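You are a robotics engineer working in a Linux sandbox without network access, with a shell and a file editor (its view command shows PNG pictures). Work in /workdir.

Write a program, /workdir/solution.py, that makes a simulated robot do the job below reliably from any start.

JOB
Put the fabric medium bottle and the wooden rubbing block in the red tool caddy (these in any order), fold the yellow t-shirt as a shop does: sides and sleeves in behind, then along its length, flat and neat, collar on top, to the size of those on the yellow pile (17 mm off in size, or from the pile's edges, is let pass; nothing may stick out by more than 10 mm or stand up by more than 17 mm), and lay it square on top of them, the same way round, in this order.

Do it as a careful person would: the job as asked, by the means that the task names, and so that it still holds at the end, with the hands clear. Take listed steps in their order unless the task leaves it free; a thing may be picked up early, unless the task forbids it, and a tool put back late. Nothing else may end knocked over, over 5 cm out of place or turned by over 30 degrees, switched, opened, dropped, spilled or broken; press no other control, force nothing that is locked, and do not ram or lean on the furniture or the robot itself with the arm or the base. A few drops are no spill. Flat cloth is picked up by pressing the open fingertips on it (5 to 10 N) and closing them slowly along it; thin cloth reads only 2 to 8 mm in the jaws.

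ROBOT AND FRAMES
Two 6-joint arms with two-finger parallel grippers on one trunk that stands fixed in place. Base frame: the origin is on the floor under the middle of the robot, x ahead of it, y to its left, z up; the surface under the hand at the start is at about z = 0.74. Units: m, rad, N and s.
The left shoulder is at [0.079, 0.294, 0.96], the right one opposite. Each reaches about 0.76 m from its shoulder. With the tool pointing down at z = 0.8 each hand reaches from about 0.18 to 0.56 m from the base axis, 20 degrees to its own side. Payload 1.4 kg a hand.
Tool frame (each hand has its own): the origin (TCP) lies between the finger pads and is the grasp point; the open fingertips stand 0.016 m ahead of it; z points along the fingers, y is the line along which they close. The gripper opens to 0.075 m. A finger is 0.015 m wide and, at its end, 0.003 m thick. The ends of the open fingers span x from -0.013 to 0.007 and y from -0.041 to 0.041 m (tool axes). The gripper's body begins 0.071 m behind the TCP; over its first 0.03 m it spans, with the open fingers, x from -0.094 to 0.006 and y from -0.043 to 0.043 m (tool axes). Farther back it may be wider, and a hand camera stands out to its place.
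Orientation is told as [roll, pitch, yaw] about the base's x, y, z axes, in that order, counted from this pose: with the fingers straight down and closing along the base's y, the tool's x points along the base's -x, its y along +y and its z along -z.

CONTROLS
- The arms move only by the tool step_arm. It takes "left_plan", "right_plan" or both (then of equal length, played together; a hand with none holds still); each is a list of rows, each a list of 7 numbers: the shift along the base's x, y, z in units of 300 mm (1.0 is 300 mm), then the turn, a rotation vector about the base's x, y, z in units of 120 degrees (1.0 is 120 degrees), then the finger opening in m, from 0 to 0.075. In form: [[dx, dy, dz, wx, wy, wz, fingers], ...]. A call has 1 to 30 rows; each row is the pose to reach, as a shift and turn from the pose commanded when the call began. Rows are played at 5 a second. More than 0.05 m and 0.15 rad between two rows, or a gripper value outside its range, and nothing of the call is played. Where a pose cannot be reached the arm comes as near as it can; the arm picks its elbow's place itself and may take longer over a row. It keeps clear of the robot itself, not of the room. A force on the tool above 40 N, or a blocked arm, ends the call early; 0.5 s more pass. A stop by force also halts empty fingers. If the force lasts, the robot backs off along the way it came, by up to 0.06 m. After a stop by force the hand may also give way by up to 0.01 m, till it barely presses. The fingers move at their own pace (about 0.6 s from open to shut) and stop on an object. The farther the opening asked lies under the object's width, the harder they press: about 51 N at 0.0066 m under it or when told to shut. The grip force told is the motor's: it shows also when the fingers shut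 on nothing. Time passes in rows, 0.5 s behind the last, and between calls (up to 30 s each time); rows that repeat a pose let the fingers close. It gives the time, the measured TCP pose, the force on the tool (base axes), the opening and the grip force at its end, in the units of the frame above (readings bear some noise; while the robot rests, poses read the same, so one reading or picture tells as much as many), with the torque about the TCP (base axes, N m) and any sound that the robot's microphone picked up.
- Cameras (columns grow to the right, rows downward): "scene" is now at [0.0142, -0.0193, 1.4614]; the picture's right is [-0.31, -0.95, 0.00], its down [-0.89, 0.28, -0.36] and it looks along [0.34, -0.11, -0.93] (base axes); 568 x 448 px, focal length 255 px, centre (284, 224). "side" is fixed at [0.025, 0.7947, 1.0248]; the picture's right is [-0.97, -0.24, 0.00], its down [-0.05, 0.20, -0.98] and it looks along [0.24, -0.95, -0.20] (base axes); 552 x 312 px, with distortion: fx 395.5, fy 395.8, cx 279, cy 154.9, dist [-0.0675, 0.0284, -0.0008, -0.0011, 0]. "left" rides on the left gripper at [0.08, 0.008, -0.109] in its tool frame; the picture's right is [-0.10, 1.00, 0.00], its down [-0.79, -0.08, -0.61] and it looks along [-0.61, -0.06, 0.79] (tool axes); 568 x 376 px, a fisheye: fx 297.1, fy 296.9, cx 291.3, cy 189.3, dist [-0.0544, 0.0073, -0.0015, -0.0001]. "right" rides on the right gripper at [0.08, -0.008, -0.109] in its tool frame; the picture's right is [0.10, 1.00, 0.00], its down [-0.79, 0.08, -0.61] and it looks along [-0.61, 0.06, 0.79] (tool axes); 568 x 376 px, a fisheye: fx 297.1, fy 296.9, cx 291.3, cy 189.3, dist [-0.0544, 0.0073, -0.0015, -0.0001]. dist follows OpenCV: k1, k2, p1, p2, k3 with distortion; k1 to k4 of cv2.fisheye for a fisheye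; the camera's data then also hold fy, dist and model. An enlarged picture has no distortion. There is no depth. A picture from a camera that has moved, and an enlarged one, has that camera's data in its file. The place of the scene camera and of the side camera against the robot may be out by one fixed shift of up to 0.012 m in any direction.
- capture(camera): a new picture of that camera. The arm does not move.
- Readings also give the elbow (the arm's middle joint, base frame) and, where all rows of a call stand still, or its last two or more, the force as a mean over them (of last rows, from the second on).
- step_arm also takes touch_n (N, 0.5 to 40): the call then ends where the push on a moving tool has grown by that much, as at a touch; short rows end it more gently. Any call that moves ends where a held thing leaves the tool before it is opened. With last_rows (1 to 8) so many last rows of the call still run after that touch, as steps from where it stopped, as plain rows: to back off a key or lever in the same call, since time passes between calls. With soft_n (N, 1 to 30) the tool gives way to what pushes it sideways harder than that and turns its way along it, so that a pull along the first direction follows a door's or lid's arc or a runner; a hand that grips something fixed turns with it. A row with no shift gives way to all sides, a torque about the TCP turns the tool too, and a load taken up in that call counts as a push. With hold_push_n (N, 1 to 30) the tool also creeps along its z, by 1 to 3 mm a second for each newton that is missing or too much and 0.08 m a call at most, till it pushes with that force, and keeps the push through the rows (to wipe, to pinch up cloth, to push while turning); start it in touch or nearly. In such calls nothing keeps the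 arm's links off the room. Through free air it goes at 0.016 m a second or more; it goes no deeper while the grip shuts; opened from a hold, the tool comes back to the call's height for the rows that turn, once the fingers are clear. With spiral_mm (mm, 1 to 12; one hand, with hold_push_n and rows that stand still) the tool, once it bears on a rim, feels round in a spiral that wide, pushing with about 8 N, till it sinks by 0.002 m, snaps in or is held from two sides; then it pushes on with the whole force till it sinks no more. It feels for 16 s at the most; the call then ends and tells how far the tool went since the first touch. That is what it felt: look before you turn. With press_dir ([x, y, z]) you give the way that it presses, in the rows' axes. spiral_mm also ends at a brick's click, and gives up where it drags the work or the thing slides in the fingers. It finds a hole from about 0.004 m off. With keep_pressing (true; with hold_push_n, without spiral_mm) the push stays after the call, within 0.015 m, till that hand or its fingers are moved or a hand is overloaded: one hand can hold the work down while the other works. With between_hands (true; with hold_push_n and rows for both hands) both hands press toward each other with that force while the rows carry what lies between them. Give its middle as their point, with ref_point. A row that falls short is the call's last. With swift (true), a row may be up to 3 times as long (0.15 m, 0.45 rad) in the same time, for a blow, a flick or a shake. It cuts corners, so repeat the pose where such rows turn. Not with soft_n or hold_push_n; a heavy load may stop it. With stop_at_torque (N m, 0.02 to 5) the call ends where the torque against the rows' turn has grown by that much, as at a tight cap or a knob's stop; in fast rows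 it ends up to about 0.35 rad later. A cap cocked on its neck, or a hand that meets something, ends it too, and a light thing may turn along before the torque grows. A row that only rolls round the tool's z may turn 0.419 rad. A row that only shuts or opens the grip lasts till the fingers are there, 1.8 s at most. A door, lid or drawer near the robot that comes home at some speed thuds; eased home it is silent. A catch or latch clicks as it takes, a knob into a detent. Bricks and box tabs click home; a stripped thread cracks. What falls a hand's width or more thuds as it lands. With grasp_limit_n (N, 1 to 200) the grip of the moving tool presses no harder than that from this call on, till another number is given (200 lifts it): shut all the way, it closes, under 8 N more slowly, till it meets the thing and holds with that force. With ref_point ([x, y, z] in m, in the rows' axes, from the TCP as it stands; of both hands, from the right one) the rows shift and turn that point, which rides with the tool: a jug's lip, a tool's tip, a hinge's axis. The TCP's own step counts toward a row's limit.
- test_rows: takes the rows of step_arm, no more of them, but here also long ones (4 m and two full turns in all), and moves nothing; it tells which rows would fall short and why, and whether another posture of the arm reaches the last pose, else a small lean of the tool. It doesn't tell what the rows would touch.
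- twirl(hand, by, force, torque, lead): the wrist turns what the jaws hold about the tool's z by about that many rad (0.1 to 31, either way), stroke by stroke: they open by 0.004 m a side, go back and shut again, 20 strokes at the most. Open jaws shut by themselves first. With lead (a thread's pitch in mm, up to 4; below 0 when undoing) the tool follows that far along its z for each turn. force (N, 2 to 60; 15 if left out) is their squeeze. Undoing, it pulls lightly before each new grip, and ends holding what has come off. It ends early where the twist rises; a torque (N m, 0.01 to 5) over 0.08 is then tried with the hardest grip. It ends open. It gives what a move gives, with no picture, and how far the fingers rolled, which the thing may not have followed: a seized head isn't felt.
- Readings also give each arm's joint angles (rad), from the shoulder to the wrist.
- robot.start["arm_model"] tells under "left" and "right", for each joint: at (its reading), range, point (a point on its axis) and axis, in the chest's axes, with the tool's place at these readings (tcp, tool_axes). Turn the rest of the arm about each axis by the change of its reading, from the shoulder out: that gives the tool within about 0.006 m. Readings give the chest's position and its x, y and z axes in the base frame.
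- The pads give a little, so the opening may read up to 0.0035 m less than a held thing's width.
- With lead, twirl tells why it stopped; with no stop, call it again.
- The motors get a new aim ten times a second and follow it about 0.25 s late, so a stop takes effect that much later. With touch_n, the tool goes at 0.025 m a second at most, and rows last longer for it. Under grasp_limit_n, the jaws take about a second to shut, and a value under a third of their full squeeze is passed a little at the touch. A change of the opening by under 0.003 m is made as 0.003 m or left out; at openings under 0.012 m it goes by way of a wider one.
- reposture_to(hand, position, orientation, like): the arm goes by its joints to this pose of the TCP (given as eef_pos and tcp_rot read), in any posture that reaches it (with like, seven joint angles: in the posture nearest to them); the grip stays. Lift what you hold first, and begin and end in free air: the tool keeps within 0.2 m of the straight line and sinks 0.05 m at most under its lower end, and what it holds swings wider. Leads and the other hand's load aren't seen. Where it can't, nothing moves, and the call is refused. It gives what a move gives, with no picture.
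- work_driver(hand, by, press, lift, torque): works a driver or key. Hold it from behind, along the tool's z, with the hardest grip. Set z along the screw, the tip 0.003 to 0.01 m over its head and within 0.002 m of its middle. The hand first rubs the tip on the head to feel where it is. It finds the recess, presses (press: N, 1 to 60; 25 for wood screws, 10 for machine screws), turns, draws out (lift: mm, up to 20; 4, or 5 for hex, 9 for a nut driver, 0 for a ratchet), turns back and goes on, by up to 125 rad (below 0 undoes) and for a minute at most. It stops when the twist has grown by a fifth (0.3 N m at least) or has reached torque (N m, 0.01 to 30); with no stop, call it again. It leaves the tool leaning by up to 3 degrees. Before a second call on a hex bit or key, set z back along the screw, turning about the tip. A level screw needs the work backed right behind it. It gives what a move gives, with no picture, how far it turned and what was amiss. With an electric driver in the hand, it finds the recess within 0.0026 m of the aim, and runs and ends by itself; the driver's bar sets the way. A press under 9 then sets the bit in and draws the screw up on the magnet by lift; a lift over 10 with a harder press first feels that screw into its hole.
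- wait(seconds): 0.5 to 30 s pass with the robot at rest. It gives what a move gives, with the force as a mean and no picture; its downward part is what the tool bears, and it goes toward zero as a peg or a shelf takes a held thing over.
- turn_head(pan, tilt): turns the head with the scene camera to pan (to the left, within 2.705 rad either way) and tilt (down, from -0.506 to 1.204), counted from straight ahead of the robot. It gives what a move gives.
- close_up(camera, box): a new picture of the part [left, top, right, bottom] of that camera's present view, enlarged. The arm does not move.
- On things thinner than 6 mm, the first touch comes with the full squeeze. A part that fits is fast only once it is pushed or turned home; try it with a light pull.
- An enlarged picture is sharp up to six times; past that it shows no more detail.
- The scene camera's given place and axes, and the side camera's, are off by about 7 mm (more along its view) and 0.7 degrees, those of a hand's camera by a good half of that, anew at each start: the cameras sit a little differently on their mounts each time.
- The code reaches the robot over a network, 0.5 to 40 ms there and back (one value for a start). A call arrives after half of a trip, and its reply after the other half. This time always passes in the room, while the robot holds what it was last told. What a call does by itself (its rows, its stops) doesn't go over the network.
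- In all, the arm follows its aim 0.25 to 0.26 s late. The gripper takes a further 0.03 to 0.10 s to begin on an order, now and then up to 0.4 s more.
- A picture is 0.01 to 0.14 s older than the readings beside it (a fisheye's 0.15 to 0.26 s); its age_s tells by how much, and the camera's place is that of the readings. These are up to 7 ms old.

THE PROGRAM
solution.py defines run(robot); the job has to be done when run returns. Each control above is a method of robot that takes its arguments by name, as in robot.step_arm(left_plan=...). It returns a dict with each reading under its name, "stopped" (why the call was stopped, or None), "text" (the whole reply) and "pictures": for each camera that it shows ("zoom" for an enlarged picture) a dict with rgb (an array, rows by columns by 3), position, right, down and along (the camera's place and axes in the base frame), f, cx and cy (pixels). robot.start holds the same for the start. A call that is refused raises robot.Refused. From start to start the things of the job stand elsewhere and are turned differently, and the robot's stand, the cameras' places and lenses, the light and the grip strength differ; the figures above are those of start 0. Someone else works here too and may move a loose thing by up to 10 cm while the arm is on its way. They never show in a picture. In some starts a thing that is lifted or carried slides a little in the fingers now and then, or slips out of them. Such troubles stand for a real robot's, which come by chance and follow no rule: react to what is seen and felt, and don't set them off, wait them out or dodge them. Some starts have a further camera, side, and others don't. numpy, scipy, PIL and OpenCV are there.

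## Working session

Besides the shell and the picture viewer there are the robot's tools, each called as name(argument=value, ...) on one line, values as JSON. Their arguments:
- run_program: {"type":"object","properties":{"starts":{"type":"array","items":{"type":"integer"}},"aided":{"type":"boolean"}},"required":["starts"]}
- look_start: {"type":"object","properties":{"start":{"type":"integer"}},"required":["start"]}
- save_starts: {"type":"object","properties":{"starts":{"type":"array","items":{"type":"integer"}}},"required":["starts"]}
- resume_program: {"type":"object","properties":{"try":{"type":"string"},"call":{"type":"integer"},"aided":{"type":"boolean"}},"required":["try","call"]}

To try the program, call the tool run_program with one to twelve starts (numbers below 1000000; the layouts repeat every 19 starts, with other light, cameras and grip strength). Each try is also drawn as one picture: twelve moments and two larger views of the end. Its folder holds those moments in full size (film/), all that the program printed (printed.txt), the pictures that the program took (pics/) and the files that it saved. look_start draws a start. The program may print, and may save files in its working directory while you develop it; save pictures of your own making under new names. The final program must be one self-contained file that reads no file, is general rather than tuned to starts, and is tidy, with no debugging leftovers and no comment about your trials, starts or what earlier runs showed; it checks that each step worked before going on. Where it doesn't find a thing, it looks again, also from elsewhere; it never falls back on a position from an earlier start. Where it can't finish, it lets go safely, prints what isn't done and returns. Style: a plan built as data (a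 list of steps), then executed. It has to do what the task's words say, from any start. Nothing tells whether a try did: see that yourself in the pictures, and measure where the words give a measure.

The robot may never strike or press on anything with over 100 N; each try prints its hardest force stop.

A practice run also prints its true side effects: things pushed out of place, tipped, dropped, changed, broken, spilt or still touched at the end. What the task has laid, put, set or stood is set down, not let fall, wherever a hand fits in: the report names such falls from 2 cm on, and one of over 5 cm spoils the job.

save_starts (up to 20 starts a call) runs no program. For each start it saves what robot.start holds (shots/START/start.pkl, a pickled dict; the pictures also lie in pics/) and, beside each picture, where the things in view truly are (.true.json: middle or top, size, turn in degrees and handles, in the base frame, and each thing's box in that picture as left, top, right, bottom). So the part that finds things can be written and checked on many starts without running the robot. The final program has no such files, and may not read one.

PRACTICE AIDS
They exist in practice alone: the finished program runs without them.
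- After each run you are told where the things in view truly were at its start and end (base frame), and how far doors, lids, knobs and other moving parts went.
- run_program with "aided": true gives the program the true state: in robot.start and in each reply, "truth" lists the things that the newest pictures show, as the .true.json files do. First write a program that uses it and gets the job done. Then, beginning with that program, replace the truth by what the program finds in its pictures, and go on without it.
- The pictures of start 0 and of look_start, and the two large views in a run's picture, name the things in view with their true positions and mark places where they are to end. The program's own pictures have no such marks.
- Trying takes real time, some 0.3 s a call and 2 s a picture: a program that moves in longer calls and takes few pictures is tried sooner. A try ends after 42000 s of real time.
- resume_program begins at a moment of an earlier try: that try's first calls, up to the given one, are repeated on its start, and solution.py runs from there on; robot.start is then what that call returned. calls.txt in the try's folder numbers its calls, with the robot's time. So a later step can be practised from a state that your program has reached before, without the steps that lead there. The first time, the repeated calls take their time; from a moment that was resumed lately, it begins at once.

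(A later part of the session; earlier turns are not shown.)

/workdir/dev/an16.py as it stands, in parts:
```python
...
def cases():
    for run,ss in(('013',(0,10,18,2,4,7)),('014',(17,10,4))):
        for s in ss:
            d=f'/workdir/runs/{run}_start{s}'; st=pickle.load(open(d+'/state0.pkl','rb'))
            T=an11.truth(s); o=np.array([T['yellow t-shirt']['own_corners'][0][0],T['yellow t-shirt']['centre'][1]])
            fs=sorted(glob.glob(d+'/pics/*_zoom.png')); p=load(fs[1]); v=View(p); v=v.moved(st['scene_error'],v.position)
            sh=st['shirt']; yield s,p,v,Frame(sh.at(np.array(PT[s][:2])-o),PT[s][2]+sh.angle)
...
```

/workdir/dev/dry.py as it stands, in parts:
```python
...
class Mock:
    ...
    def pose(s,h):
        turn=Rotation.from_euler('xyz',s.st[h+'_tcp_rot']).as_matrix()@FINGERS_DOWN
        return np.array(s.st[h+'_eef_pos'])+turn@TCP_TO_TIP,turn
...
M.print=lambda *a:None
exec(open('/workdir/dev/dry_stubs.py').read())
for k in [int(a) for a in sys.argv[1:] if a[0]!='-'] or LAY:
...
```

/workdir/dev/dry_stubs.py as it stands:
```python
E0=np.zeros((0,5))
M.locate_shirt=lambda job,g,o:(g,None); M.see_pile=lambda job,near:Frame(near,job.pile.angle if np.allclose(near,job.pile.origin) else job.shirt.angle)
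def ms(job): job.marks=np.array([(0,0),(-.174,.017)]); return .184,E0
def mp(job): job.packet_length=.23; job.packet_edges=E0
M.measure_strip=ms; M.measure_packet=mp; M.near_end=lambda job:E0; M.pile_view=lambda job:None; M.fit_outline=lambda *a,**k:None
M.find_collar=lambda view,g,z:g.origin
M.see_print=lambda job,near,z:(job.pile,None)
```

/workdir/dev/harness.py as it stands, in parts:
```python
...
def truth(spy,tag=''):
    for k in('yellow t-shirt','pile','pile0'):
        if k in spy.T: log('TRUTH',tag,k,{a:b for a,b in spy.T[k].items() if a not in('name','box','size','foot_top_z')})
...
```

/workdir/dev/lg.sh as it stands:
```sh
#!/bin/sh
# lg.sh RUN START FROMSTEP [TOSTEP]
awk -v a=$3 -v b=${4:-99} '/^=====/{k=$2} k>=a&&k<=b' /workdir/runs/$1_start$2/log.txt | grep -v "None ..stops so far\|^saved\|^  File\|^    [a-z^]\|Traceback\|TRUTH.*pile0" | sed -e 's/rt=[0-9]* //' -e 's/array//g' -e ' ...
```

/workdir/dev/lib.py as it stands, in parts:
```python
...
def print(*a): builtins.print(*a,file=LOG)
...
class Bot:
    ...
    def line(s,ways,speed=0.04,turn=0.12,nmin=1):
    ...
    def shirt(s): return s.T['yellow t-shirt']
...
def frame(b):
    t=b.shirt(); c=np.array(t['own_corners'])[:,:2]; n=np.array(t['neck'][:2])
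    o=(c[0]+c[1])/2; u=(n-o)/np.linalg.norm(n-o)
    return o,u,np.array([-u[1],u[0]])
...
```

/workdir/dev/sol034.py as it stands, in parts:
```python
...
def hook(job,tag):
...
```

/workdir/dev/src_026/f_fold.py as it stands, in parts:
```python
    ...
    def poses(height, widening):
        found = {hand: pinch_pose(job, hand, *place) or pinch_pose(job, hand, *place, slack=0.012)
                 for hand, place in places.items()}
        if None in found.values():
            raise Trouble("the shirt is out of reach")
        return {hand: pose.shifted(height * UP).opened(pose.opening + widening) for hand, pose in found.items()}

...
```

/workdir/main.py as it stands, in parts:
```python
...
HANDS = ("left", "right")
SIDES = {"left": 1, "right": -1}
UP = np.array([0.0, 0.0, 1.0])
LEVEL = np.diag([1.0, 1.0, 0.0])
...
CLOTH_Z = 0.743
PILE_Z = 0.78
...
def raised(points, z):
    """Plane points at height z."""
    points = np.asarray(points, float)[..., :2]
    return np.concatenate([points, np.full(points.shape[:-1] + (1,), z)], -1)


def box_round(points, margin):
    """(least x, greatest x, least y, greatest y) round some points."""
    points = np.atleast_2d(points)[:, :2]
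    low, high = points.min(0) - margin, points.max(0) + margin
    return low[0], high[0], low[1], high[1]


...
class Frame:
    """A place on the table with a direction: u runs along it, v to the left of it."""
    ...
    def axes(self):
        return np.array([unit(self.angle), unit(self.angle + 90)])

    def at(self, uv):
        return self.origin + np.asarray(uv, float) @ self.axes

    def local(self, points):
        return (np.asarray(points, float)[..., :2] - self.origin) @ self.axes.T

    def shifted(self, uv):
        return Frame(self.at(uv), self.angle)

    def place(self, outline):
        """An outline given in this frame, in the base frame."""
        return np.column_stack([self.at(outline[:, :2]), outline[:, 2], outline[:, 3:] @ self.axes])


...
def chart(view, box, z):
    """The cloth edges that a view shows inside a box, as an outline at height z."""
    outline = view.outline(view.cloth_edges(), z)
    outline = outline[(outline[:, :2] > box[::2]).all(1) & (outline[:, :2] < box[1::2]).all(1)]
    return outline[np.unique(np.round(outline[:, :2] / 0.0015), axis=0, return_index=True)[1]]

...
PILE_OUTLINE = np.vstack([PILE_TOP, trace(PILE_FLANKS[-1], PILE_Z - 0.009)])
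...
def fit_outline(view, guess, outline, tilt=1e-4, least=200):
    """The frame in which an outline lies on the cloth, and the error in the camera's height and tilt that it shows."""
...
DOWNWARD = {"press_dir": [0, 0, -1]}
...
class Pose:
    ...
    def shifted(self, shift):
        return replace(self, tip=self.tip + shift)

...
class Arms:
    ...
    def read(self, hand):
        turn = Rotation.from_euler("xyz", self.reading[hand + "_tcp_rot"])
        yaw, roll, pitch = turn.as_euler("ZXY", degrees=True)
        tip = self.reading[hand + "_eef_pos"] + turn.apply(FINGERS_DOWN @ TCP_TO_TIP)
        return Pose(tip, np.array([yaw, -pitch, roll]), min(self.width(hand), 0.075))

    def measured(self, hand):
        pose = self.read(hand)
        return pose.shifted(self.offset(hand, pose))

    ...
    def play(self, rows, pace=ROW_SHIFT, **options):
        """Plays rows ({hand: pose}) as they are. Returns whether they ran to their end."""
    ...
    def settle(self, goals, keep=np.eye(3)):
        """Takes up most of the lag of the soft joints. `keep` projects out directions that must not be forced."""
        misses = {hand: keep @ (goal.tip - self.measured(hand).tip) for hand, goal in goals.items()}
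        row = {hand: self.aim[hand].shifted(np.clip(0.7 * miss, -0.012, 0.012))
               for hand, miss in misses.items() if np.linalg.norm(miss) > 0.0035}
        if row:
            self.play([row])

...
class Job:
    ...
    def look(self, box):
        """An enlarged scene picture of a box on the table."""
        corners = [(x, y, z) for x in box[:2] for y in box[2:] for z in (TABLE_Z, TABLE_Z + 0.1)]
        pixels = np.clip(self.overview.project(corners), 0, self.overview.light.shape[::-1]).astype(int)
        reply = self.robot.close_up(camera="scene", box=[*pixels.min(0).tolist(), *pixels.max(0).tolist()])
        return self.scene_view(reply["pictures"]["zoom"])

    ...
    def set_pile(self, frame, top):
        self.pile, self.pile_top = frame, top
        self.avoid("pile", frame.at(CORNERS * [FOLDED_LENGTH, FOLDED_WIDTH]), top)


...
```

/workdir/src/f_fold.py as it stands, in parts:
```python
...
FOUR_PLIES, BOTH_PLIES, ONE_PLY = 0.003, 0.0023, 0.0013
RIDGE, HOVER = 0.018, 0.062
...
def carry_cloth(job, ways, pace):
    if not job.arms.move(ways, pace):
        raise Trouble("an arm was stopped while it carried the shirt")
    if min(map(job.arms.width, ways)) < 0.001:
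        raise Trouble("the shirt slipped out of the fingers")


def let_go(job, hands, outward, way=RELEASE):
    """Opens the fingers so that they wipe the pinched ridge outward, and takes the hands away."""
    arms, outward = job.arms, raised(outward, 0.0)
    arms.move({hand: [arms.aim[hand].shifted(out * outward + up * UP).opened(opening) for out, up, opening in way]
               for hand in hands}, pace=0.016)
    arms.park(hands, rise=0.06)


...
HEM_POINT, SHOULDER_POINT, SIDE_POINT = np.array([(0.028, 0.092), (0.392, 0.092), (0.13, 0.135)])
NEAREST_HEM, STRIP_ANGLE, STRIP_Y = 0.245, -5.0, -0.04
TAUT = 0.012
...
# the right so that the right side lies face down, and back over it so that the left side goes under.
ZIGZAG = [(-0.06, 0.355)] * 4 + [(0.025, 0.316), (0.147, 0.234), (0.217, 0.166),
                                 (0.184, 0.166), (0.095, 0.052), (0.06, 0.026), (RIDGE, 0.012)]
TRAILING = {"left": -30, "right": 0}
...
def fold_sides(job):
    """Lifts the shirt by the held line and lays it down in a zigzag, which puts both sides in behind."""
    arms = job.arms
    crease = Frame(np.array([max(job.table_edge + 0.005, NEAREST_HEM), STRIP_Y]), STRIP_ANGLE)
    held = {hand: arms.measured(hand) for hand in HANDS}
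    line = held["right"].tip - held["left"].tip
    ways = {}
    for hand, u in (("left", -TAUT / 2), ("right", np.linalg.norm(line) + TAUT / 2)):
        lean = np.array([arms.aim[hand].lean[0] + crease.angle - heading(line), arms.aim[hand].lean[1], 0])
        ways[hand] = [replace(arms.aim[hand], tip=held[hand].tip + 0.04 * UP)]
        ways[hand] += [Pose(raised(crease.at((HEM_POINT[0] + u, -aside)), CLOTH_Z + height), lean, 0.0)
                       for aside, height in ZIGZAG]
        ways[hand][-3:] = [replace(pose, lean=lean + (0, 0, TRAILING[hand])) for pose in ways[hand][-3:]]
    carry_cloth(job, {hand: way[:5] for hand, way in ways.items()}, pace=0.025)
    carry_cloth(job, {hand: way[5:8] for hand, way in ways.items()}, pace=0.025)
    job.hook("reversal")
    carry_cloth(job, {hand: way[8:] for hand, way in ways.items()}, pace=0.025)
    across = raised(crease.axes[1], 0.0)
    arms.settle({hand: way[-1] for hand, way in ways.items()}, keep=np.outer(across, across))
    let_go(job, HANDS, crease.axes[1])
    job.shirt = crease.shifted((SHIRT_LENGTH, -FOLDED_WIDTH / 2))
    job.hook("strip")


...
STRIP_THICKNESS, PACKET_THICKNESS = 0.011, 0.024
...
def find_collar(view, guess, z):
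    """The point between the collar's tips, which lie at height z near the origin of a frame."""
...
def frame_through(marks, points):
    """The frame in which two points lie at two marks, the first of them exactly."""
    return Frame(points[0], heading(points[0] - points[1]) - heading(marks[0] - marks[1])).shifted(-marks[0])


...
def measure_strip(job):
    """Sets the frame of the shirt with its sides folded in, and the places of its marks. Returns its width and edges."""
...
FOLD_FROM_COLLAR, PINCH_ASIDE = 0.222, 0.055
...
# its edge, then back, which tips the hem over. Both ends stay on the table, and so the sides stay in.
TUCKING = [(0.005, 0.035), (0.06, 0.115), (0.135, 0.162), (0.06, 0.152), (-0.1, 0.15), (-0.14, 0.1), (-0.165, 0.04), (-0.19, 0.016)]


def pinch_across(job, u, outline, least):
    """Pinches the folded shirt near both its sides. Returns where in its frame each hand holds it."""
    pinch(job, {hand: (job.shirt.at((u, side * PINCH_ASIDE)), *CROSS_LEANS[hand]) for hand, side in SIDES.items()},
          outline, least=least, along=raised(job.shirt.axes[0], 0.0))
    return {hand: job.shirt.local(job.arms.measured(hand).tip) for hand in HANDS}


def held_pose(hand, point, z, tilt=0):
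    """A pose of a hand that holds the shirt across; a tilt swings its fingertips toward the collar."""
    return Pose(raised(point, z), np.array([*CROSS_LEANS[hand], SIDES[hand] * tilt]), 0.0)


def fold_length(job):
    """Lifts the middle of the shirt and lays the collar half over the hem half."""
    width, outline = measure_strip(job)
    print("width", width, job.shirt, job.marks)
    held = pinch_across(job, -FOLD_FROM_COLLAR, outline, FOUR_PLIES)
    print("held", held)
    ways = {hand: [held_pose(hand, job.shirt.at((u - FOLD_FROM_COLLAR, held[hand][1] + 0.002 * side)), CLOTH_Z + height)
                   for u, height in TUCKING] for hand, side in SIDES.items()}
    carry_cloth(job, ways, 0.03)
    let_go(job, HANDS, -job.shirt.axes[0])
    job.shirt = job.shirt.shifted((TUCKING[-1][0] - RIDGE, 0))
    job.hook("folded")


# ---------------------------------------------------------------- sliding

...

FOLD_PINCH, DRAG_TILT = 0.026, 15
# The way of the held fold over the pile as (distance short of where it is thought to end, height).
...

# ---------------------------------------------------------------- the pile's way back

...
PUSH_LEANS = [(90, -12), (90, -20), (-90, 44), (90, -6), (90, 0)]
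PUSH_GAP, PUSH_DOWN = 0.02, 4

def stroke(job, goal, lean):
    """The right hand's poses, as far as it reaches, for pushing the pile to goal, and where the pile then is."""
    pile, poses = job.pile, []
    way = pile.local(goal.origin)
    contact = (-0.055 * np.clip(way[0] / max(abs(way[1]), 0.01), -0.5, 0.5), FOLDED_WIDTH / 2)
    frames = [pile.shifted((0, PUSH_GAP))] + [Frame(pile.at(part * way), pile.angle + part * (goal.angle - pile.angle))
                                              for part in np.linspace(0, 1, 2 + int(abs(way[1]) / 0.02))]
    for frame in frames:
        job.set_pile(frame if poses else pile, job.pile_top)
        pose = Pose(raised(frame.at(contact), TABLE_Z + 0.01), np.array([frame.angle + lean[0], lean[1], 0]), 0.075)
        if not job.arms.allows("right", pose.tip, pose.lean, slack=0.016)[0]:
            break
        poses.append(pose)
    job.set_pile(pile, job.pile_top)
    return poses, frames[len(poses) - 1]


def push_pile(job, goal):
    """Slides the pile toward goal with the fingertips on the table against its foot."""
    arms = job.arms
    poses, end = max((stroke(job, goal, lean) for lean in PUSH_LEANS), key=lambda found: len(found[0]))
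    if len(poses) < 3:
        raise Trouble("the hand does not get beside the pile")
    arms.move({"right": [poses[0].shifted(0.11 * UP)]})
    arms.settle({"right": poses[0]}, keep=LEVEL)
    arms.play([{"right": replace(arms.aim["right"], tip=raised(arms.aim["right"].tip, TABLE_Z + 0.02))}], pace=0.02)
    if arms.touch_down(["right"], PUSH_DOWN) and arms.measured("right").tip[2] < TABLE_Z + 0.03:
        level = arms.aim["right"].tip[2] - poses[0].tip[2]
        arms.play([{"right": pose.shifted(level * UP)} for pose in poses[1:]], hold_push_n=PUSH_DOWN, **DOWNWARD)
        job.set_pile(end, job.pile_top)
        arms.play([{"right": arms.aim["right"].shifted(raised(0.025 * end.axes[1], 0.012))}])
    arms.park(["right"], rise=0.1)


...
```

View /workdir/dev/t.png

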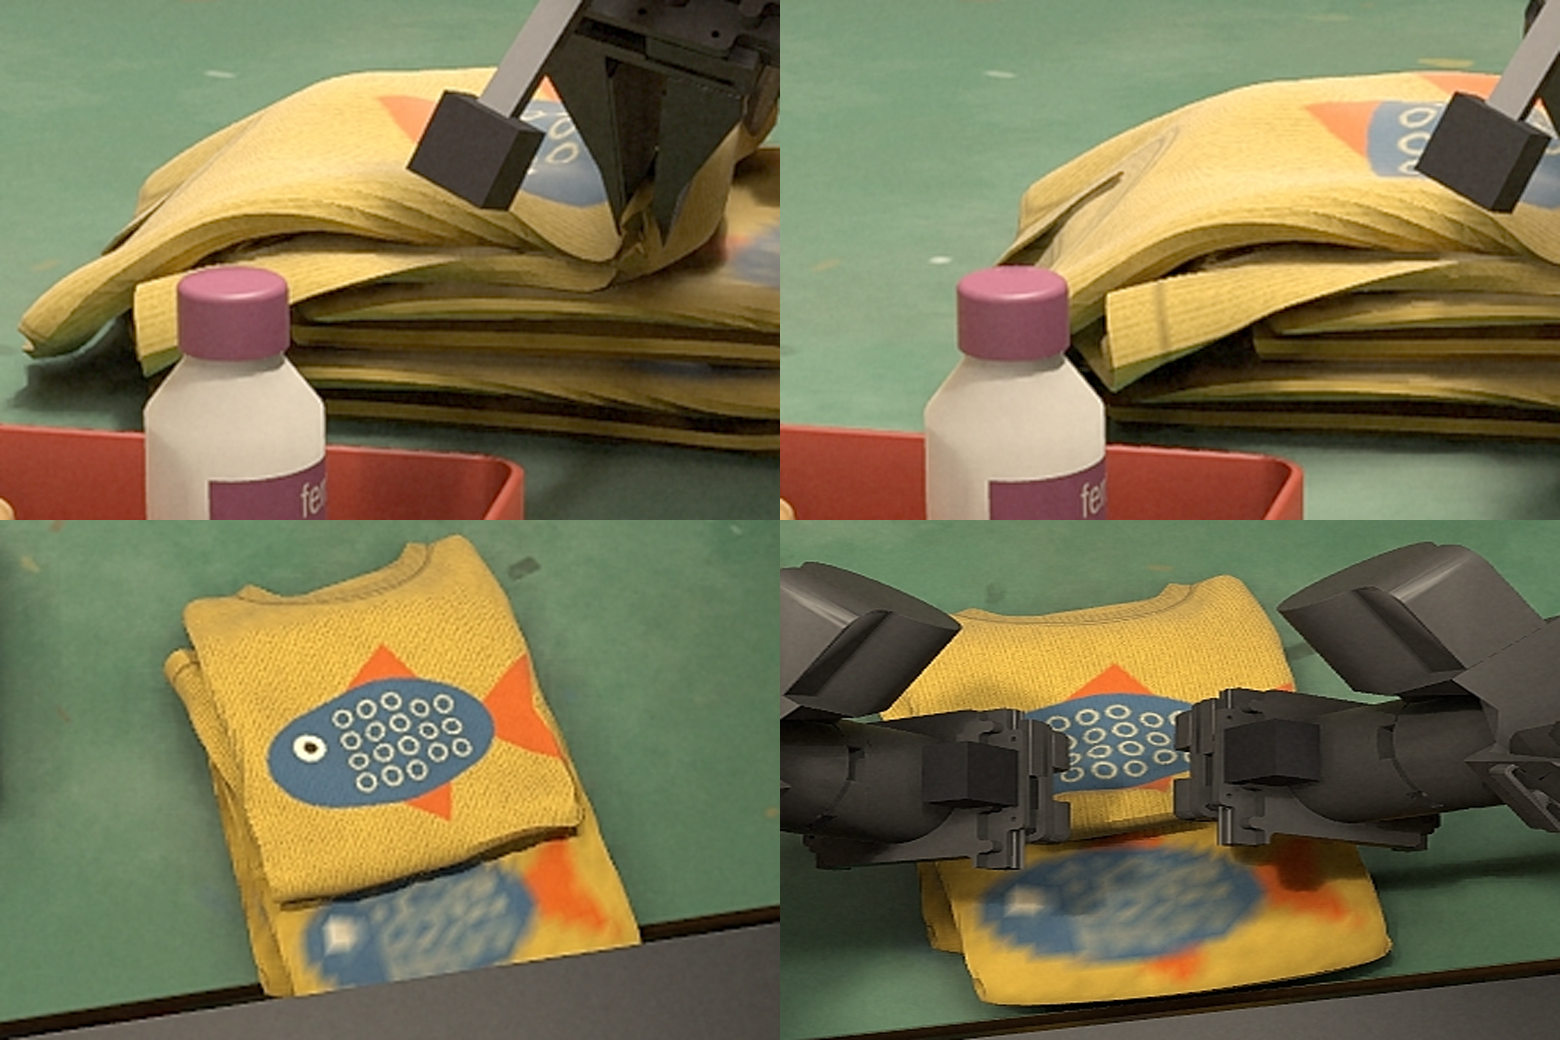

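```bash
cd /workdir; cat > dev/fin.py <<'EOF'
"""fin.py RUN starts : the shirt's true corners in the frame of the top pile shirt"""
import sys,re,ast,numpy as np
np.set_printoptions(precision=0,suppress=True,linewidth=200)
for s in sys.argv[2].split(','):
    L=[l for l in open(f'/workdir/runs/{sys.argv[1]}_start{s}/log.txt') if l.startswith('TRUTH')]
    seen=None
    for i,l in enumerate(L):
        tag=l.split()[1]
        if 'yellow t-shirt' in l and (tag in('done','home','yellow') or i>=len(L)-3):
            t=ast.literal_eval(l[l.index('{'):]); p=ast.literal_eval(L[i+1][L[i+1].index('{'):]); q=ast.literal_eval(L[i+2][L[i+2].index('{'):]) if i+2<len(L) else p
            if str(t)==seen: continue
            seen=str(t)
            a=np.radians(p['yaw']+90); R=np.array([[np.cos(a),np.sin(a)],[-np.sin(a),np.cos(a)]])
            f=lambda x:(np.array(x)[...,:2]-p['centre'][:2])@R.T*1000
            c=f(t['corners']); c=c[np.lexsort((c[:,1]>0,c[:,0]>0))]
            print(s,tag,'top',round((t['top_z']-.782)*1000),'corners',*c,'neck',f(t['neck']),'hem',*f(t['own_corners'][:2]),'slv',*f(t['own_corners'][2:]),'| pile',p['centre'][:2],p['yaw']+90,'lower',f(q['centre']),q['yaw']-p['yaw'])
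EOF
python3 dev/fin.py 034 10,2,4,18,9,12; W=170 dev/lg.sh 034 12 10 10 | grep -v "sight\|approach\|park\|close_up\|HOOK\|wait\|register\|TRUTH" | head -42;  W=170 dev/lg.sh 034 18 10 10 | grep -v "sight\|approach\|park\|close_up\|HOOK\|wait\|register\|TRUTH" | head -24
```

```text
10 yellow top 30 corners [-34. -72.] [-31.  82.] [175. -83.] [168.  82.] neck [162.  -6.] hem [138.  62.] [151.   7.] slv [117.  73.] [106. -36.] | pile [0.264, -0.09] 7.0 lower [40.  7.] -5.0
2 yellow top 34 corners [-99. -86.] [-105.   83.] [103. -86.] [98. 99.] neck [89.  9.] hem [99. 26.] [103. -33.] slv [28. 44.] [ 50. -33.] | pile [0.334, -0.133] -3.0 lower [13.  1.] -2.0
4 yellow top 32 corners [-113.  -77.] [-122.   69.] [103. -77.] [84. 89.] neck [96. -7.] hem [66. 51.] [79. -3.] slv [14. 88.] [ 20. -57.] | pile [0.351, -0.069] -3.0 lower [13.  1.] -2.0
18 done top 31 corners [-113.  -86.] [-121.   72.] [  95. -102.] [ 71. 103.] neck [ 90. -10.] hem [79. 49.] [102. -59.] slv [21. 67.] [ 42. -32.] | pile [0.354, -0.071] -3.0 lower [10. -0.] -3.0
18 home top 30 corners [-110.  -88.] [-121.   72.] [  97. -102.] [ 74. 102.] neck [94. -6.] hem [79. 49.] [104. -60.] slv [21. 67.] [ 43. -30.] | pile [0.36, -0.467] -15.0 lower [ 9. -4.] 2.0
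18 home top 30 corners [-111.  -87.] [-121.   72.] [  96. -104.] [ 75. 101.] neck [93. -7.] hem [79. 47.] [103. -62.] slv [22. 66.] [ 43. -31.] | pile [0.361, -0.471] -14.0 lower [ 9. -5.] 2.0
18 home top 30 corners [-111.  -87.] [-119.   73.] [  96. -104.] [ 75. 101.] neck [94. -7.] hem [80. 47.] [103. -63.] slv [23. 66.] [ 43. -31.] | pile [0.36, -0.472] -13.0 lower [10. -5.] 1.0
18 home top 30 corners [-110.  -88.] [-120.   73.] [  97. -104.] [ 75. 101.] neck [94. -6.] hem [79. 48.] [103. -61.] slv [22. 67.] [ 43. -31.] | pile [0.36, -0.473] -13.0 lower [10. -5.] 2.0
9 done top 31 corners [-108.  -85.] [-119.   71.] [114. -73.] [90. 94.] neck [107.  -4.] hem [67. 65.] [ 74. -27.] slv [30. 82.] [ 39. -51.] | pile [0.365, -0.077] -3.0 lower [10. -0.] -2.0
9 home top 31 corners [-109.  -85.] [-118.   74.] [115. -76.] [91. 91.] neck [109.  -7.] hem [69. 64.] [ 75. -30.] slv [31. 79.] [ 39. -54.] | pile [0.478, -0.583] -3.0 lower [11. -0.] 2.0
12 done top 34 corners [-103.  -82.] [-114.   83.] [  92. -101.] [86. 95.] neck [ 98. -14.] hem [76. 48.] [ 87. -40.] slv [52. 66.] [ 34. -36.] | pile [0.361, -0.083] -2.0 lower [ 14. -16.] -3.0
12 home top 34 corners [-103.  -85.] [-112.   82.] [  93. -101.] [86. 92.] neck [100. -16.] hem [77. 47.] [ 88. -40.] slv [53. 63.] [ 35. -37.] | pile [0.325, -0.556] -3.0 lower [15.  1.] 1.0
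===== 10 slide the pile back to its place
#246 t=263.4 move<push_pile n=24 R p=[0.3565 0.0276 0.8604] e=[-6 0 0] lean=[85 -2 -2] F=[-6.6, -8.5, -1.9] w=0.075 g=0.0
#247 t=264.1 settle<push_pile n=1 R p=[0.3644 0.0302 0.8598] e=[-2 2 0] lean=[85 -1 -3] F=[-7.3, -8.6, -1.2] w=0.075 g=0.0
#248 t=265.7 push_pile<return_pile n=5 R p=[0.3628 0.0281 0.7648] e=[-4 0 5] lean=[85 -2 -2] F=[-1.2, -0.2, 1.6] w=0.075 g=0.1
#249 t=266.8 touch_down<push_pile n=3 R p=[0.3642 0.0299 0.7584] e=[-2 2 6] lean=[85 -2 -3] F=[0.2, -1.0, 2.7] w=0.075 g=0.1
#250 t=267.9 touch_down<push_pile n=3 R p=[0.3643 0.0299 0.7532] e=[-2 2 6] lean=[85 -2 -3] F=[-0.4, -0.8, 2.9] w=0.075 g=0.1
#251 t=269.0 touch_down<push_pile n=3 R p=[0.3636 0.0293 0.7471] e=[-3 1 6] lean=[85 -2 -3] F=[-6.7, -8.1, 1.4] w=0.075 g=0.1
#252 t=270.1 touch_down<push_pile n=3 R p=[0.3637 0.0296 0.7424] e=[-3 2 6] lean=[85 -2 -3] F=[-2.6, -2.4, 3.3] w=0.075 g=0.1
#253 t=271.3 touch_down<push_pile n=3 R p=[0.3635 0.0293 0.7398] e=[-3 1 6] lean=[85 -2 -2] F=[-3.4, -2.2, 7.3] w=0.075 g=0.1
#254 t=272.4 touch_down<push_pile n=3 R p=[0.3637 0.0294 0.7401] e=[-3 1 6] lean=[85 -2 -3] F=[-0.1, 0.4, 6.3] w=0.075 g=0.0
#255 t=277.9 push_pile<return_pile n=25 R p=[ 0.3275 -0.4553 0.7447] e=[-5 5 6] lean=[92 -5 0] F=[-4.1, 1.8, 2.9] w=0.075 g=0.0
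#256 t=278.7 push_pile<return_pile n=1 R p=[ 0.3341 -0.434 0.7547] e=[3 1 4] lean=[94 -6 -1] F=[3.9, -0.3, -3.8] w=0.075 g=0.0
PILE Frame(origin=([ 0.3175, -0.5599]), angle=np.float64(-4.941265100256502)) Frame(origin=([ 0.3383, -0.6104]), angle=np.float64(4.634095081718697))
#264 t=291.0 move<push_pile n=15 R p=[ 0.2951 -0.4445 0.8617] e=[-5 1 2] lean=[-94 45 -2] F=[0.4, 1.1, 2.3] w=0.075 g=0.2
#265 t=291.7 settle<push_pile n=1 R p=[ 0.2992 -0.4467 0.8596] e=[-4 0 0] lean=[-95 45 0] F=[-4.3, 1.0, -0.1] w=0.075 g=0.1
#266 t=293.2 push_pile<return_pile n=5 R p=[ 0.2988 -0.4468 0.7624] e=[-4 0 2] lean=[-95 44 -1] F=[0.5, 0.9, 1.5] w=0.075 g=0.0
#267 t=294.3 touch_down<push_pile n=3 R p=[ 0.303 -0.4475 0.757 ] e=[0 0 6] lean=[-95 44 0] F=[-1.7, 1.3, 3.1] w=0.075 g=0.0
#268 t=295.4 touch_down<push_pile n=3 R p=[ 0.303 -0.4477 0.7517] e=[ 0 -1 6] lean=[-95 44 0] F=[0.2, 0.7, 3.7] w=0.075 g=0.0
#269 t=296.6 touch_down<push_pile n=3 R p=[ 0.3027 -0.4474 0.7459] e=[0 0 6] lean=[-95 44 0] F=[0.4, 0.7, 3.7] w=0.075 g=0.1
#270 t=297.7 touch_down<push_pile n=3 R p=[ 0.3022 -0.4476 0.7431] e=[-1 -1 6] lean=[-95 45 -1] F=[-0.4, 4.3, 14.5] w=0.075 g=0.1
#271 t=298.8 touch_down<push_pile n=3 R p=[ 0.3029 -0.4472 0.744 ] e=[0 0 6] lean=[-95 45 -1] F=[4.2, 1.8, -2.1] w=0.075 g=0.0
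#272 t=299.9 touch_down<push_pile n=3 R p=[ 0.3023 -0.4477 0.7426] e=[-1 -1 6] lean=[-95 45 -1] F=[-0.1, 6.3, 16.5] w=0.075 g=0.0
#273 t=301.0 push_pile<return_pile n=4 R p=[ 0.302 -0.4477 0.7425] e=[0 0 6] lean=[-94 41 -1] F=[1.6, 3.5, 13.2] w=0.075 g=0.0
 ! stopped in row 3 (right hand): the force on the tool passed its limit at 48 N (the readings are from after the stop); the commanded pose is now the measured one ['stop
#274 t=301.7 push_pile<return_pile n=1 R p=[ 0.2996 -0.4262 0.7524] e=[ 0 -3 4] lean=[-94 41 0] F=[2.4, 0.6, -3.2] w=0.075 g=0.1
PILE Frame(origin=([ 0.3175, -0.5599]), angle=np.float64(-4.814814172736207)) Frame(origin=([ 0.3383, -0.6104]), angle=np.float64(4.634095081718697))
#282 t=311.5 move<push_pile n=15 R p=[ 0.2938 -0.4467 0.8642] e=[-6 -1 4] lean=[-94 45 -2] F=[0.1, 0.4, 2.3] w=0.075 g=0.0
#283 t=312.2 settle<push_pile n=1 R p=[ 0.3002 -0.446 0.862 ] e=[-3 0 2] lean=[-94 44 -1] F=[-4.7, -1.3, 0.2] w=0.075 g=0.1
#284 t=313.7 push_pile<return_pile n=5 R p=[ 0.2948 -0.4476 0.7612] e=[-9 -2 1] lean=[-95 44 -1] F=[-0.5, 0.1, 2.4] w=0.075 g=0.0
#285 t=314.8 touch_down<push_pile n=3 R p=[ 0.2986 -0.4482 0.7554] e=[-5 -3 6] lean=[-95 44 0] F=[-1.4, 0.7, 2.4] w=0.075 g=0.0
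#286 t=315.9 touch_down<push_pile n=3 R p=[ 0.2986 -0.4483 0.7498] e=[-5 -3 6] lean=[-95 44 0] F=[0.2, 0.2, 2.8] w=0.075 g=0.1
#287 t=317.1 touch_down<push_pile n=3 R p=[ 0.2986 -0.4485 0.745 ] e=[-5 -3 6] lean=[-95 44 0] F=[0.2, 1.1, 3.5] w=0.075 g=0.1
#288 t=318.2 touch_down<push_pile n=3 R p=[ 0.2979 -0.4484 0.7427] e=[-6 -3 6] lean=[-95 45 -1] F=[-0.3, 4.1, 14.6] w=0.075 g=0.0
#289 t=319.3 touch_down<push_pile n=3 R p=[ 0.2986 -0.4486 0.7441] e=[-5 -3 6] lean=[-95 45 0] F=[3.0, 0.6, -1.8] w=0.075 g=0.1
#290 t=320.4 touch_down<push_pile n=3 R p=[ 0.2973 -0.4484 0.7428] e=[-6 -3 6] lean=[-94 45 -1] F=[-0.8, 5.1, 16.4] w=0.075 g=0.1
#291 t=321.4 push_pile<return_pile n=4 R p=[ 0.2981 -0.4473 0.742 ] e=[0 0 6] lean=[-92 40 -1] F=[-4.5, 5.8, 14.6] w=0.0746 g=0.0
 ! stopped in row 3 (right hand): the force on the tool passed its limit at 61 N (the readings are from after the stop); the commanded pose is now the measured one ['stop
#292 t=322.2 push_pile<return_pile n=1 R p=[ 0.2958 -0.4262 0.751 ] e=[ 0 -4 3] lean=[-93 40 -1] F=[1.0, -0.1, -4.1] w=0.075 g=0.1
PILE Frame(origin=([ 0.3175, -0.5599]), angle=np.float64(-4.811885908570631)) Frame(origin=([ 0.3383, -0.6104]), angle=np.float64(4.634095081718697))
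#300 t=332.0 move<push_pile n=15 R p=[ 0.2978 -0.4475 0.8632] e=[-2 -1 3] lean=[-94 45 -2] F=[-0.7, 0.4, 1.9] w=0.075 g=0.1
#301 t=333.5 push_pile<return_pile n=5 R p=[ 0.2927 -0.4464 0.7629] e=[-7 0 3] lean=[-95 45 -2] F=[1.0, 1.8, 2.4] w=0.075 g=0.1
#302 t=334.6 touch_down<push_pile n=3 R p=[ 0.2965 -0.4469 0.757 ] e=[-3 -1 6] lean=[-95 45 -1] F=[-1.1, 0.4, 3.8] w=0.075 g=0.0
===== 10 slide the pile back to its place
#223 t=255.3 move<push_pile n=24 R p=[0.3431 0.0385 0.8623] e=[-5 -1 2] lean=[87 0 -2] F=[-0.9, -0.4, 2.3] w=0.0749 g=0.1
#224 t=256.0 settle<push_pile n=1 R p=[0.3495 0.0423 0.8607] e=[-3 2 1] lean=[87 1 -3] F=[-7.6, -9.0, -1.4] w=0.0749 g=0.0
#225 t=257.5 push_pile<return_pile n=5 R p=[0.3477 0.0394 0.7631] e=[-5 -1 3] lean=[87 0 -2] F=[-0.4, -0.2, 2.1] w=0.0749 g=0.0
#226 t=258.7 touch_down<push_pile n=3 R p=[0.3484 0.0402 0.7565] e=[-4 0 6] lean=[87 0 -3] F=[-5.7, -7.2, 1.7] w=0.0749 g=0.1
#227 t=259.8 touch_down<push_pile n=3 R p=[0.3485 0.041 0.7532] e=[-4 1 6] lean=[87 0 -3] F=[-1.3, -0.9, 2.5] w=0.0749 g=0.1
#228 t=260.9 touch_down<push_pile n=3 R p=[0.3476 0.0404 0.7465] e=[-5 0 6] lean=[87 0 -2] F=[-4.6, -4.8, 2.3] w=0.0749 g=0.1
#229 t=262.1 touch_down<push_pile n=3 R p=[0.3485 0.0414 0.7422] e=[-4 1 6] lean=[87 0 -3] F=[-0.6, -0.7, 2.9] w=0.0749 g=0.1
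#230 t=263.2 touch_down<push_pile n=3 R p=[0.3484 0.0409 0.7391] e=[-4 0 6] lean=[87 0 -3] F=[0.6, 0.6, 6.6] w=0.0749 g=0.0
#231 t=264.3 touch_down<push_pile n=3 R p=[0.3484 0.0409 0.739 ] e=[-4 0 6] lean=[87 0 -3] F=[1.4, 1.9, 8.4] w=0.0749 g=0.1
#232 t=269.3 push_pile<return_pile n=22 R p=[ 0.3914 -0.3737 0.7355] e=[-7 21 6] lean=[88 -1 1] F=[-6.0, 14.2, 19.4] w=0.0744 g=0.2
#233 t=270.0 push_pile<return_pile n=1 R p=[ 0.3971 -0.3672 0.7437] e=[-2 3 2] lean=[89 -5 1] F=[1.6, 0.7, -2.9] w=0.0749 g=0.0
PILE Frame(origin=([ 0.3624, -0.4677]), angle=np.float64(-16.289709353926284)) Frame(origin=([ 0.4047, -0.4872]), angle=np.float64(-1.870570729911245))
#241 t=283.2 move<push_pile n=23 R p=[ 0.3611 -0.3492 0.8613] e=[-6 3 1] lean=[ 73 -11 1] F=[-1.2, -0.6, 1.7] w=0.0749 g=0.1
#242 t=283.9 settle<push_pile n=1 R p=[ 0.3691 -0.3534 0.8594] e=[-3 2 -1] lean=[ 73 -12 0] F=[-6.2, 0.5, 0.6] w=0.0749 g=0.2
#243 t=285.4 push_pile<return_pile n=5 R p=[ 0.368 -0.3533 0.762 ] e=[-4 2 2] lean=[ 73 -12 1] F=[-0.7, -0.1, 2.1] w=0.0749 g=0.0
#244 t=286.6 touch_down<push_pile n=3 R p=[ 0.3697 -0.3528 0.7548] e=[-2 2 6] lean=[ 73 -12 0] F=[-2.4, 0.2, 2.5] w=0.0749 g=0.0
#245 t=287.7 touch_down<push_pile n=3 R p=[ 0.37 -0.3527 0.75 ] e=[-2 2 6] lean=[ 73 -12 0] F=[-1.8, 0.2, 3.6] w=0.0749 g=0.1
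#246 t=288.8 touch_down<push_pile n=3 R p=[ 0.3703 -0.3529 0.7452] e=[-2 2 6] lean=[ 73 -12 0] F=[0.0, 0.7, 3.5] w=0.0749 g=0.0
#247 t=289.9 touch_down<push_pile n=3 R p=[ 0.3703 -0.3529 0.7397] e=[-2 2 6] lean=[ 73 -12 0] F=[-1.6, 0.8, 2.5] w=0.0749 g=0.1
#248 t=291.1 touch_down<push_pile n=3 R p=[ 0.3705 -0.3528 0.7358] e=[-1 2 6] lean=[ 73 -12 0] F=[-1.5, 0.7, 7.3] w=0.0749 g=0.0
#249 t=292.2 touch_down<push_pile n=3 R p=[ 0.3706 -0.3526 0.7359] e=[-1 2 6] lean=[ 73 -12 0] F=[-2.3, 1.2, 7.8] w=0.0749 g=0.2
#250 t=293.4 push_pile<return_pile n=3 R p=[ 0.3725 -0.3738 0.7358] e=[-8 21 6] lean=[87 -7 2] F=[-5.5, 12.9, 21.2] w=0.0744 g=0.0
#251 t=294.1 push_pile<return_pile n=1 R p=[ 0.3795 -0.3675 0.7451] e=[-2 2 3] lean=[ 89 -11 0] F=[-0.3, -0.4, -3.1] w=0.0749 g=0.1
```

```bash
cd /workdir; cp -r src dev/src_034; python3 - <<'EOF'
p='src/f_fold.py'; s=open(p).read()
def rep(a,b):
    global s
    assert s.count(a)==1,(s.count(a),a)
    s=s.replace(a,b)
rep('''[(0.025, 0.316), (0.147, 0.234), (0.217, 0.166),
                                 (0.184, 0.166), (0.095, 0.052)''','''[(0.025, 0.316), (0.158, 0.236), (0.235, 0.172),
                                 (0.196, 0.172), (0.1, 0.055)''')
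rep('NEAREST_HEM, STRIP_ANGLE, STRIP_Y = 0.245, -5.0, -0.04','HEM_RANGE, STRIP_ANGLE, STRIP_Y = (0.245, 0.303), -5.0, -0.04')
rep('max(job.table_edge + 0.005, NEAREST_HEM)','np.clip(job.table_edge + 0.02, *HEM_RANGE)')
rep('''    job.hook("reversal")\n''','')
rep('''    carry_cloth(job, {hand: way[5:8] for hand, way in ways.items()}, pace=0.025)
    carry_cloth(job, {hand: way[8:] for hand, way in ways.items()}, pace=0.025)
''','''    carry_cloth(job, {hand: way[5:8] for hand, way in ways.items()}, pace=0.025)
    carry_cloth(job, {hand: way[8:] for hand, way in ways.items()}, pace=0.025)
''')
rep('''(-0.1, 0.15), (-0.14, 0.1), (-0.165, 0.04), (-0.19, 0.016)]
''','''(-0.1, 0.15), (-0.135, 0.1), (-0.15, 0.06)]
# The last steps of the way as (length, height); before each, the collar half is turned into line.
ALIGNING = [(0.018, 0.035), (0.017, 0.016)]
''')
a=s.index('def fold_length(job):'); b=s.index('# ---------------------------------------------------------------- sliding')
s=s[:a]+'''def follow_collar(job, held, z):
    """Sets the frame of the held shirt by where the hands are and where its collar is seen, at height z."""
    grip = np.mean(list(held.values()), 0)
    hands = np.mean([job.arms.measured(hand).tip[:2] for hand in HANDS], 0)
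    guess = Frame(hands, job.shirt.angle).shifted(job.marks[0] - grip - (RIDGE, 0))
    collar = find_collar(job.look(box_round(guess.origin, 0.14)), guess, z)
    job.shirt = frame_through([job.marks[0], grip], [collar, hands])


def draw_to(job, goal, z):
    """Moves the hands, at height z, as the held shirt has to move to lie at goal."""
    carry_cloth(job, {hand: [replace(aim, tip=raised(goal.at(job.shirt.local(aim.tip)), z))]
                      for hand, aim in job.arms.aim.items()}, 0.012)
    job.shirt = goal


def fold_length(job):
    """Lifts the middle of the shirt and lays the collar half over the hem half."""
    width, outline = measure_strip(job)
    print("width", width, job.shirt, job.marks)
    strip, held = job.shirt, pinch_across(job, -FOLD_FROM_COLLAR, outline, FOUR_PLIES)
    print("held", held)
    ways = {hand: [held_pose(hand, strip.at((u - FOLD_FROM_COLLAR, held[hand][1] + 0.002 * side)), CLOTH_Z + height)
                   for u, height in TUCKING] for hand, side in SIDES.items()}
    carry_cloth(job, {hand: way[:3] for hand, way in ways.items()}, 0.03)
    job.hook("top")
    carry_cloth(job, {hand: way[3:] for hand, way in ways.items()}, 0.03)
    for step, height in ALIGNING:
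        follow_collar(job, held, CLOTH_Z + 0.003)
        print("ALIGN", strip.local(job.shirt.origin), job.shirt.angle - strip.angle)
        draw_to(job, strip.shifted((strip.local(job.shirt.origin)[0] - step, 0)), CLOTH_Z + height)
    let_go(job, HANDS, -strip.axes[0])
    job.hook("folded")


'''+s[b:]
a=s.index('FOLD_PINCH, DRAG_TILT'); b=s.index("# ---------------------------------------------------------------- the pile's way back")
s=s[:a]+'''FOLD_PINCH = 0.026
# The way of the held fold as (distance short of where it is thought to end, height over the pile, tilt of the
# hands), in stretches. It runs so high that the shirt's ends climb the pile's edge without pushing it along.
DRAWING = [[(0.215, 0.055, 15), (0.17, 0.09, 15), (0.1, 0.09, 15)], [(0.06, 0.09, 15), (0.035, 0.065, 8)], [(0.012, 0.024, 0)]]
# The way of the opening fingers that lays the pinched fold over, as (outward, up, opening).
SMOOTHING = [(0.012, 0.0, 0.03), (0.02, 0.01, 0.03), (0.034, 0.004, 0.03), (0.042, -0.004, 0.03), (0.042, 0.03, 0.03)]


def pile_view(job):
    return job.look(box_round(job.pile.origin, 0.19))


def near_end(job):
    """The edges of the pile's near end, which stay in view while the shirt is drawn on, in the pile's frame."""
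    edges = chart(pile_view(job), box_round(job.pile.origin, 0.16), PILE_Z - 0.007)
    outline = np.column_stack([job.pile.local(edges), edges[:, 2], edges[:, 3:] @ job.pile.axes.T])
    return outline[(outline[:, 0] < -0.075) & (abs(outline[:, 1]) < 0.11)]


def lay_on_pile(job):
    """Takes the folded shirt by its fold and draws it up onto the pile, which pulls both its halves straight."""
    length, pile_end = job.packet_length, near_end(job)
    held = pinch_across(job, FOLD_PINCH - length, np.vstack([job.packet_edges, job.pile.place(PILE_OUTLINE)]), BOTH_PLIES)
    print("held", held)
    ways = {hand: [held_pose(hand, job.shirt.at(held[hand]), CLOTH_Z + 0.035)] for hand in HANDS}
    for stretch in DRAWING:
        for hand, side in SIDES.items():
            ways[hand] += [held_pose(hand, job.pile.at(held[hand] + (length / 2 + RIDGE + short, 0.002 * side)), PILE_Z + height, tilt)
                           for short, height, tilt in stretch]
        carry_cloth(job, ways, 0.02)
        fit = fit_outline(pile_view(job), job.pile, pile_end, least=60)
        print("DRAWN", job.pile, fit and fit[0])
        job.set_pile(fit[0] if fit else job.pile, PILE_Z)
        ways = {hand: [] for hand in HANDS}
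        job.hook("over")
    goal = job.pile.shifted((length / 2, 0))
    for _ in range(3):
        follow_collar(job, held, PILE_Z + 0.004)
        print("LAY", goal.local(job.shirt.origin), job.shirt.angle - goal.angle)
        if np.abs(goal.local(job.shirt.at([(0, 0), (-length, 0)])) - [(0, 0), (-length, 0)]).max() < 0.004:
            break
        draw_to(job, goal, PILE_Z + 0.016)
    job.hook("laid")
    let_go(job, HANDS, -job.pile.axes[0], SMOOTHING)
    job.set_pile(job.pile, PILE_Z + PACKET_THICKNESS)
    job.hook("done")


'''+s[b:]
rep('PUSH_GAP, PUSH_DOWN = 0.02, 4','PUSH_GAP, PUSH_DOWN, PUSH_HEIGHT, LONGEST_STROKE = 0.02, 4, 0.008, 0.3')
rep('''    for frame in frames:
        job.set_pile(frame if poses else pile, job.pile_top)''','''    for frame in frames[:2 + int(LONGEST_STROKE / 0.02)]:
        job.set_pile(frame if poses else pile, job.pile_top)''')
rep('''    """Slides the pile toward goal with the fingertips on the table against its foot."""''','''    """Slides the pile toward goal with the fingertips against its foot, just clear of the table."""''')
rep('''        level = arms.aim["right"].tip[2] - poses[0].tip[2]
        arms.play([{"right": pose.shifted(level * UP)} for pose in poses[1:]], hold_push_n=PUSH_DOWN, **DOWNWARD)
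''','''        level = arms.measured("right").tip[2] + PUSH_HEIGHT - poses[0].tip[2]
        if arms.play([{"right": pose.shifted(level * UP)} for pose in poses]):
            arms.settle({"right": poses[-1]}, keep=LEVEL)
''')
open(p,'w').write(s)
p='dev/dry_stubs.py'; s=open(p).read()
s+="Job.look=lambda job,box:None\n"
open(p,'w').write(s)
EOF
sh dev/build.sh; python3 dev/dry.py -q; python3 dev/dry.py 2 9 12
```

```text
== 0 (0.193, -0.14, 0.338, -0.506, 10)
== 1 (0.243, -0.19, 0.424, -0.567, -5)
== 2 (0.293, -0.29, 0.425, -0.682, 3)
== 3 (0.193, -0.19, 0.321, -0.572, 14)
== 4 (0.343, -0.14, 0.444, -0.469, -2)
== 5 (0.193, -0.19, 0.379, -0.571, -4)
== 6 (0.243, -0.14, 0.395, -0.537, -5)
== 7 (0.293, -0.19, 0.44, -0.583, -4)
== 8 (0.293, -0.24, 0.416, -0.618, 8)
== 9 (0.343, -0.19, 0.498, -0.587, 1)
== 10 (0.243, -0.19, 0.368, -0.542, -5)
== 11 (0.243, -0.24, 0.406, -0.611, 10)
== 12 (0.193, -0.24, 0.345, -0.611, 5)
== 13 (0.343, -0.14, 0.501, -0.533, 5)
== 14 (0.293, -0.29, 0.483, -0.669, -10)
== 15 (0.243, -0.24, 0.394, -0.614, -16)
== 16 (0.293, -0.14, 0.391, -0.537, -1)
== 17 (0.193, -0.24, 0.324, -0.644, 5)
== 18 (0.193, -0.09, 0.404, -0.485, -1)
== 98 (0.343, -0.24, 0.51, -0.64, 8)
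== 99 (0.293, -0.29, 0.49, -0.69, -12)
== 2 (0.293, -0.29, 0.425, -0.682, 3)
  take_hem        t=24 cpu=0.9 {'slackL': 0.021, 'slackR': 0.095, 'gap': 0.114, 'room': 0.005, 'turn': 0} [ 0.27  -0.131  0.751] [ 0.42 -0.42  1.28] [  0.   0. -13.] [-15.  80.   0.]
  take_shoulder   t=8 cpu=0.2 {'slackL': 0.084, 'slackR': 0.022, 'gap': 0.023, 'room': 0.008, 'turn': 0} [ 0.27  -0.131  0.751] [ 0.634 -0.131  0.742] [  0.   0. -13.] [ 0. 31.  0.]
  fold_sides      t=20 cpu=3.5 {'slackL': 0.023, 'slackR': 0.022, 'gap': 0.004, 'room': 0.009, 'turn': 0}
  fold_length     t=24 cpu=1.5 {'slackL': 0.022, 'slackR': 0.024, 'gap': 0.018, 'room': 0.002, 'turn': 0}
  push_shirt_out  t=14 cpu=0.4 {'slackL': 0.171, 'slackR': 0.019, 'gap': 0.372, 'room': 0.055, 'turn': 0}
  fetch_pile      t=17 cpu=0.4 {'slackL': 0.171, 'slackR': 0.024, 'gap': 0.359, 'room': 0.022, 'turn': 0} [ 0.35  -0.147] -3
  lay_on_pile     t=24 cpu=1.2 {'slackL': 0.022, 'slackR': 0.097, 'gap': 0.014, 'room': -0.002, 'turn': 0} [ 0.35  -0.147] -3
  return_pile     t=35 cpu=1.1 {'slackL': 0.171, 'slackR': 0.053, 'gap': 0.222, 'room': 0.004, 'turn': 0} [ 0.425 -0.682] 3
== 9 (0.343, -0.19, 0.498, -0.587, 1)
  take_hem        t=10 cpu=0.5 {'slackL': 0.025, 'slackR': 0.095, 'gap': 0.197, 'room': 0.004, 'turn': 0} [ 0.239 -0.037  0.752] [ 0.42 -0.42  1.28] [ 0.  4. -7.] [-15.  80.   0.]
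  take_shoulder   t=8 cpu=0.2 {'slackL': 0.166, 'slackR': 0.022, 'gap': 0.032, 'room': 0.004, 'turn': 0} [ 0.239 -0.037  0.752] [ 0.603 -0.037  0.742] [ 0.  4. -7.] [ 0. 33.  0.]
  fold_sides      t=20 cpu=4.2 {'slackL': 0.022, 'slackR': 0.022, 'gap': 0.005, 'room': 0.002, 'turn': 0}
  fold_length     t=24 cpu=1.8 {'slackL': 0.022, 'slackR': 0.022, 'gap': 0.047, 'room': 0.004, 'turn': 0}
  push_shirt_out  t=14 cpu=0.4 {'slackL': 0.172, 'slackR': 0.027, 'gap': 0.372, 'room': 0.037, 'turn': 0}
  fetch_pile      t=17 cpu=0.4 {'slackL': 0.172, 'slackR': 0.025, 'gap': 0.318, 'room': 0.039, 'turn': 0} [ 0.358 -0.09 ] -3
  lay_on_pile     t=22 cpu=1.1 {'slackL': 0.023, 'slackR': 0.095, 'gap': 0.038, 'room': 0.007, 'turn': 0} [ 0.358 -0.09 ] -3
  return_pile     t=40 cpu=1.4 {'slackL': 0.172, 'slackR': 0.024, 'gap': 0.18, 'room': 0.035, 'turn': 0} [ 0.498 -0.587] 1
== 12 (0.193, -0.24, 0.345, -0.611, 5)
  take_hem        t=10 cpu=0.2 {'slackL': 0.025, 'slackR': 0.095, 'gap': 0.075, 'room': 0.001, 'turn': 0} [ 0.221 -0.148  0.751] [ 0.42 -0.42  1.28] [  0.   0. -16.] [-15.  80.   0.]
  take_shoulder   t=8 cpu=0.2 {'slackL': 0.106, 'slackR': 0.041, 'gap': 0.027, 'room': 0.006, 'turn': 0} [ 0.221 -0.148  0.751] [ 0.585 -0.148  0.741] [  0.   0. -16.] [ 0. 25.  0.]
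  fold_sides      t=20 cpu=3.7 {'slackL': 0.022, 'slackR': 0.022, 'gap': 0.004, 'room': 0.006, 'turn': 0}
  fold_length     t=23 cpu=1.3 {'slackL': 0.022, 'slackR': 0.023, 'gap': 0.04, 'room': 0.001, 'turn': 0}
  push_shirt_out  t=14 cpu=0.4 {'slackL': 0.172, 'slackR': 0.02, 'gap': 0.355, 'room': 0.031, 'turn': 0}
  fetch_pile      t=17 cpu=0.4 {'slackL': 0.172, 'slackR': 0.06, 'gap': 0.334, 'room': 0.074, 'turn': 0} [ 0.35  -0.097] -3
  lay_on_pile     t=22 cpu=1.0 {'slackL': 0.022, 'slackR': 0.097, 'gap': 0.043, 'room': 0.002, 'turn': 0} [ 0.35  -0.097] -3
  return_pile     t=53 cpu=1.6 {'slackL': 0.172, 'slackR': 0.023, 'gap': 0.182, 'room': 0.004, 'turn': 0} [ 0.345 -0.611] 5
```

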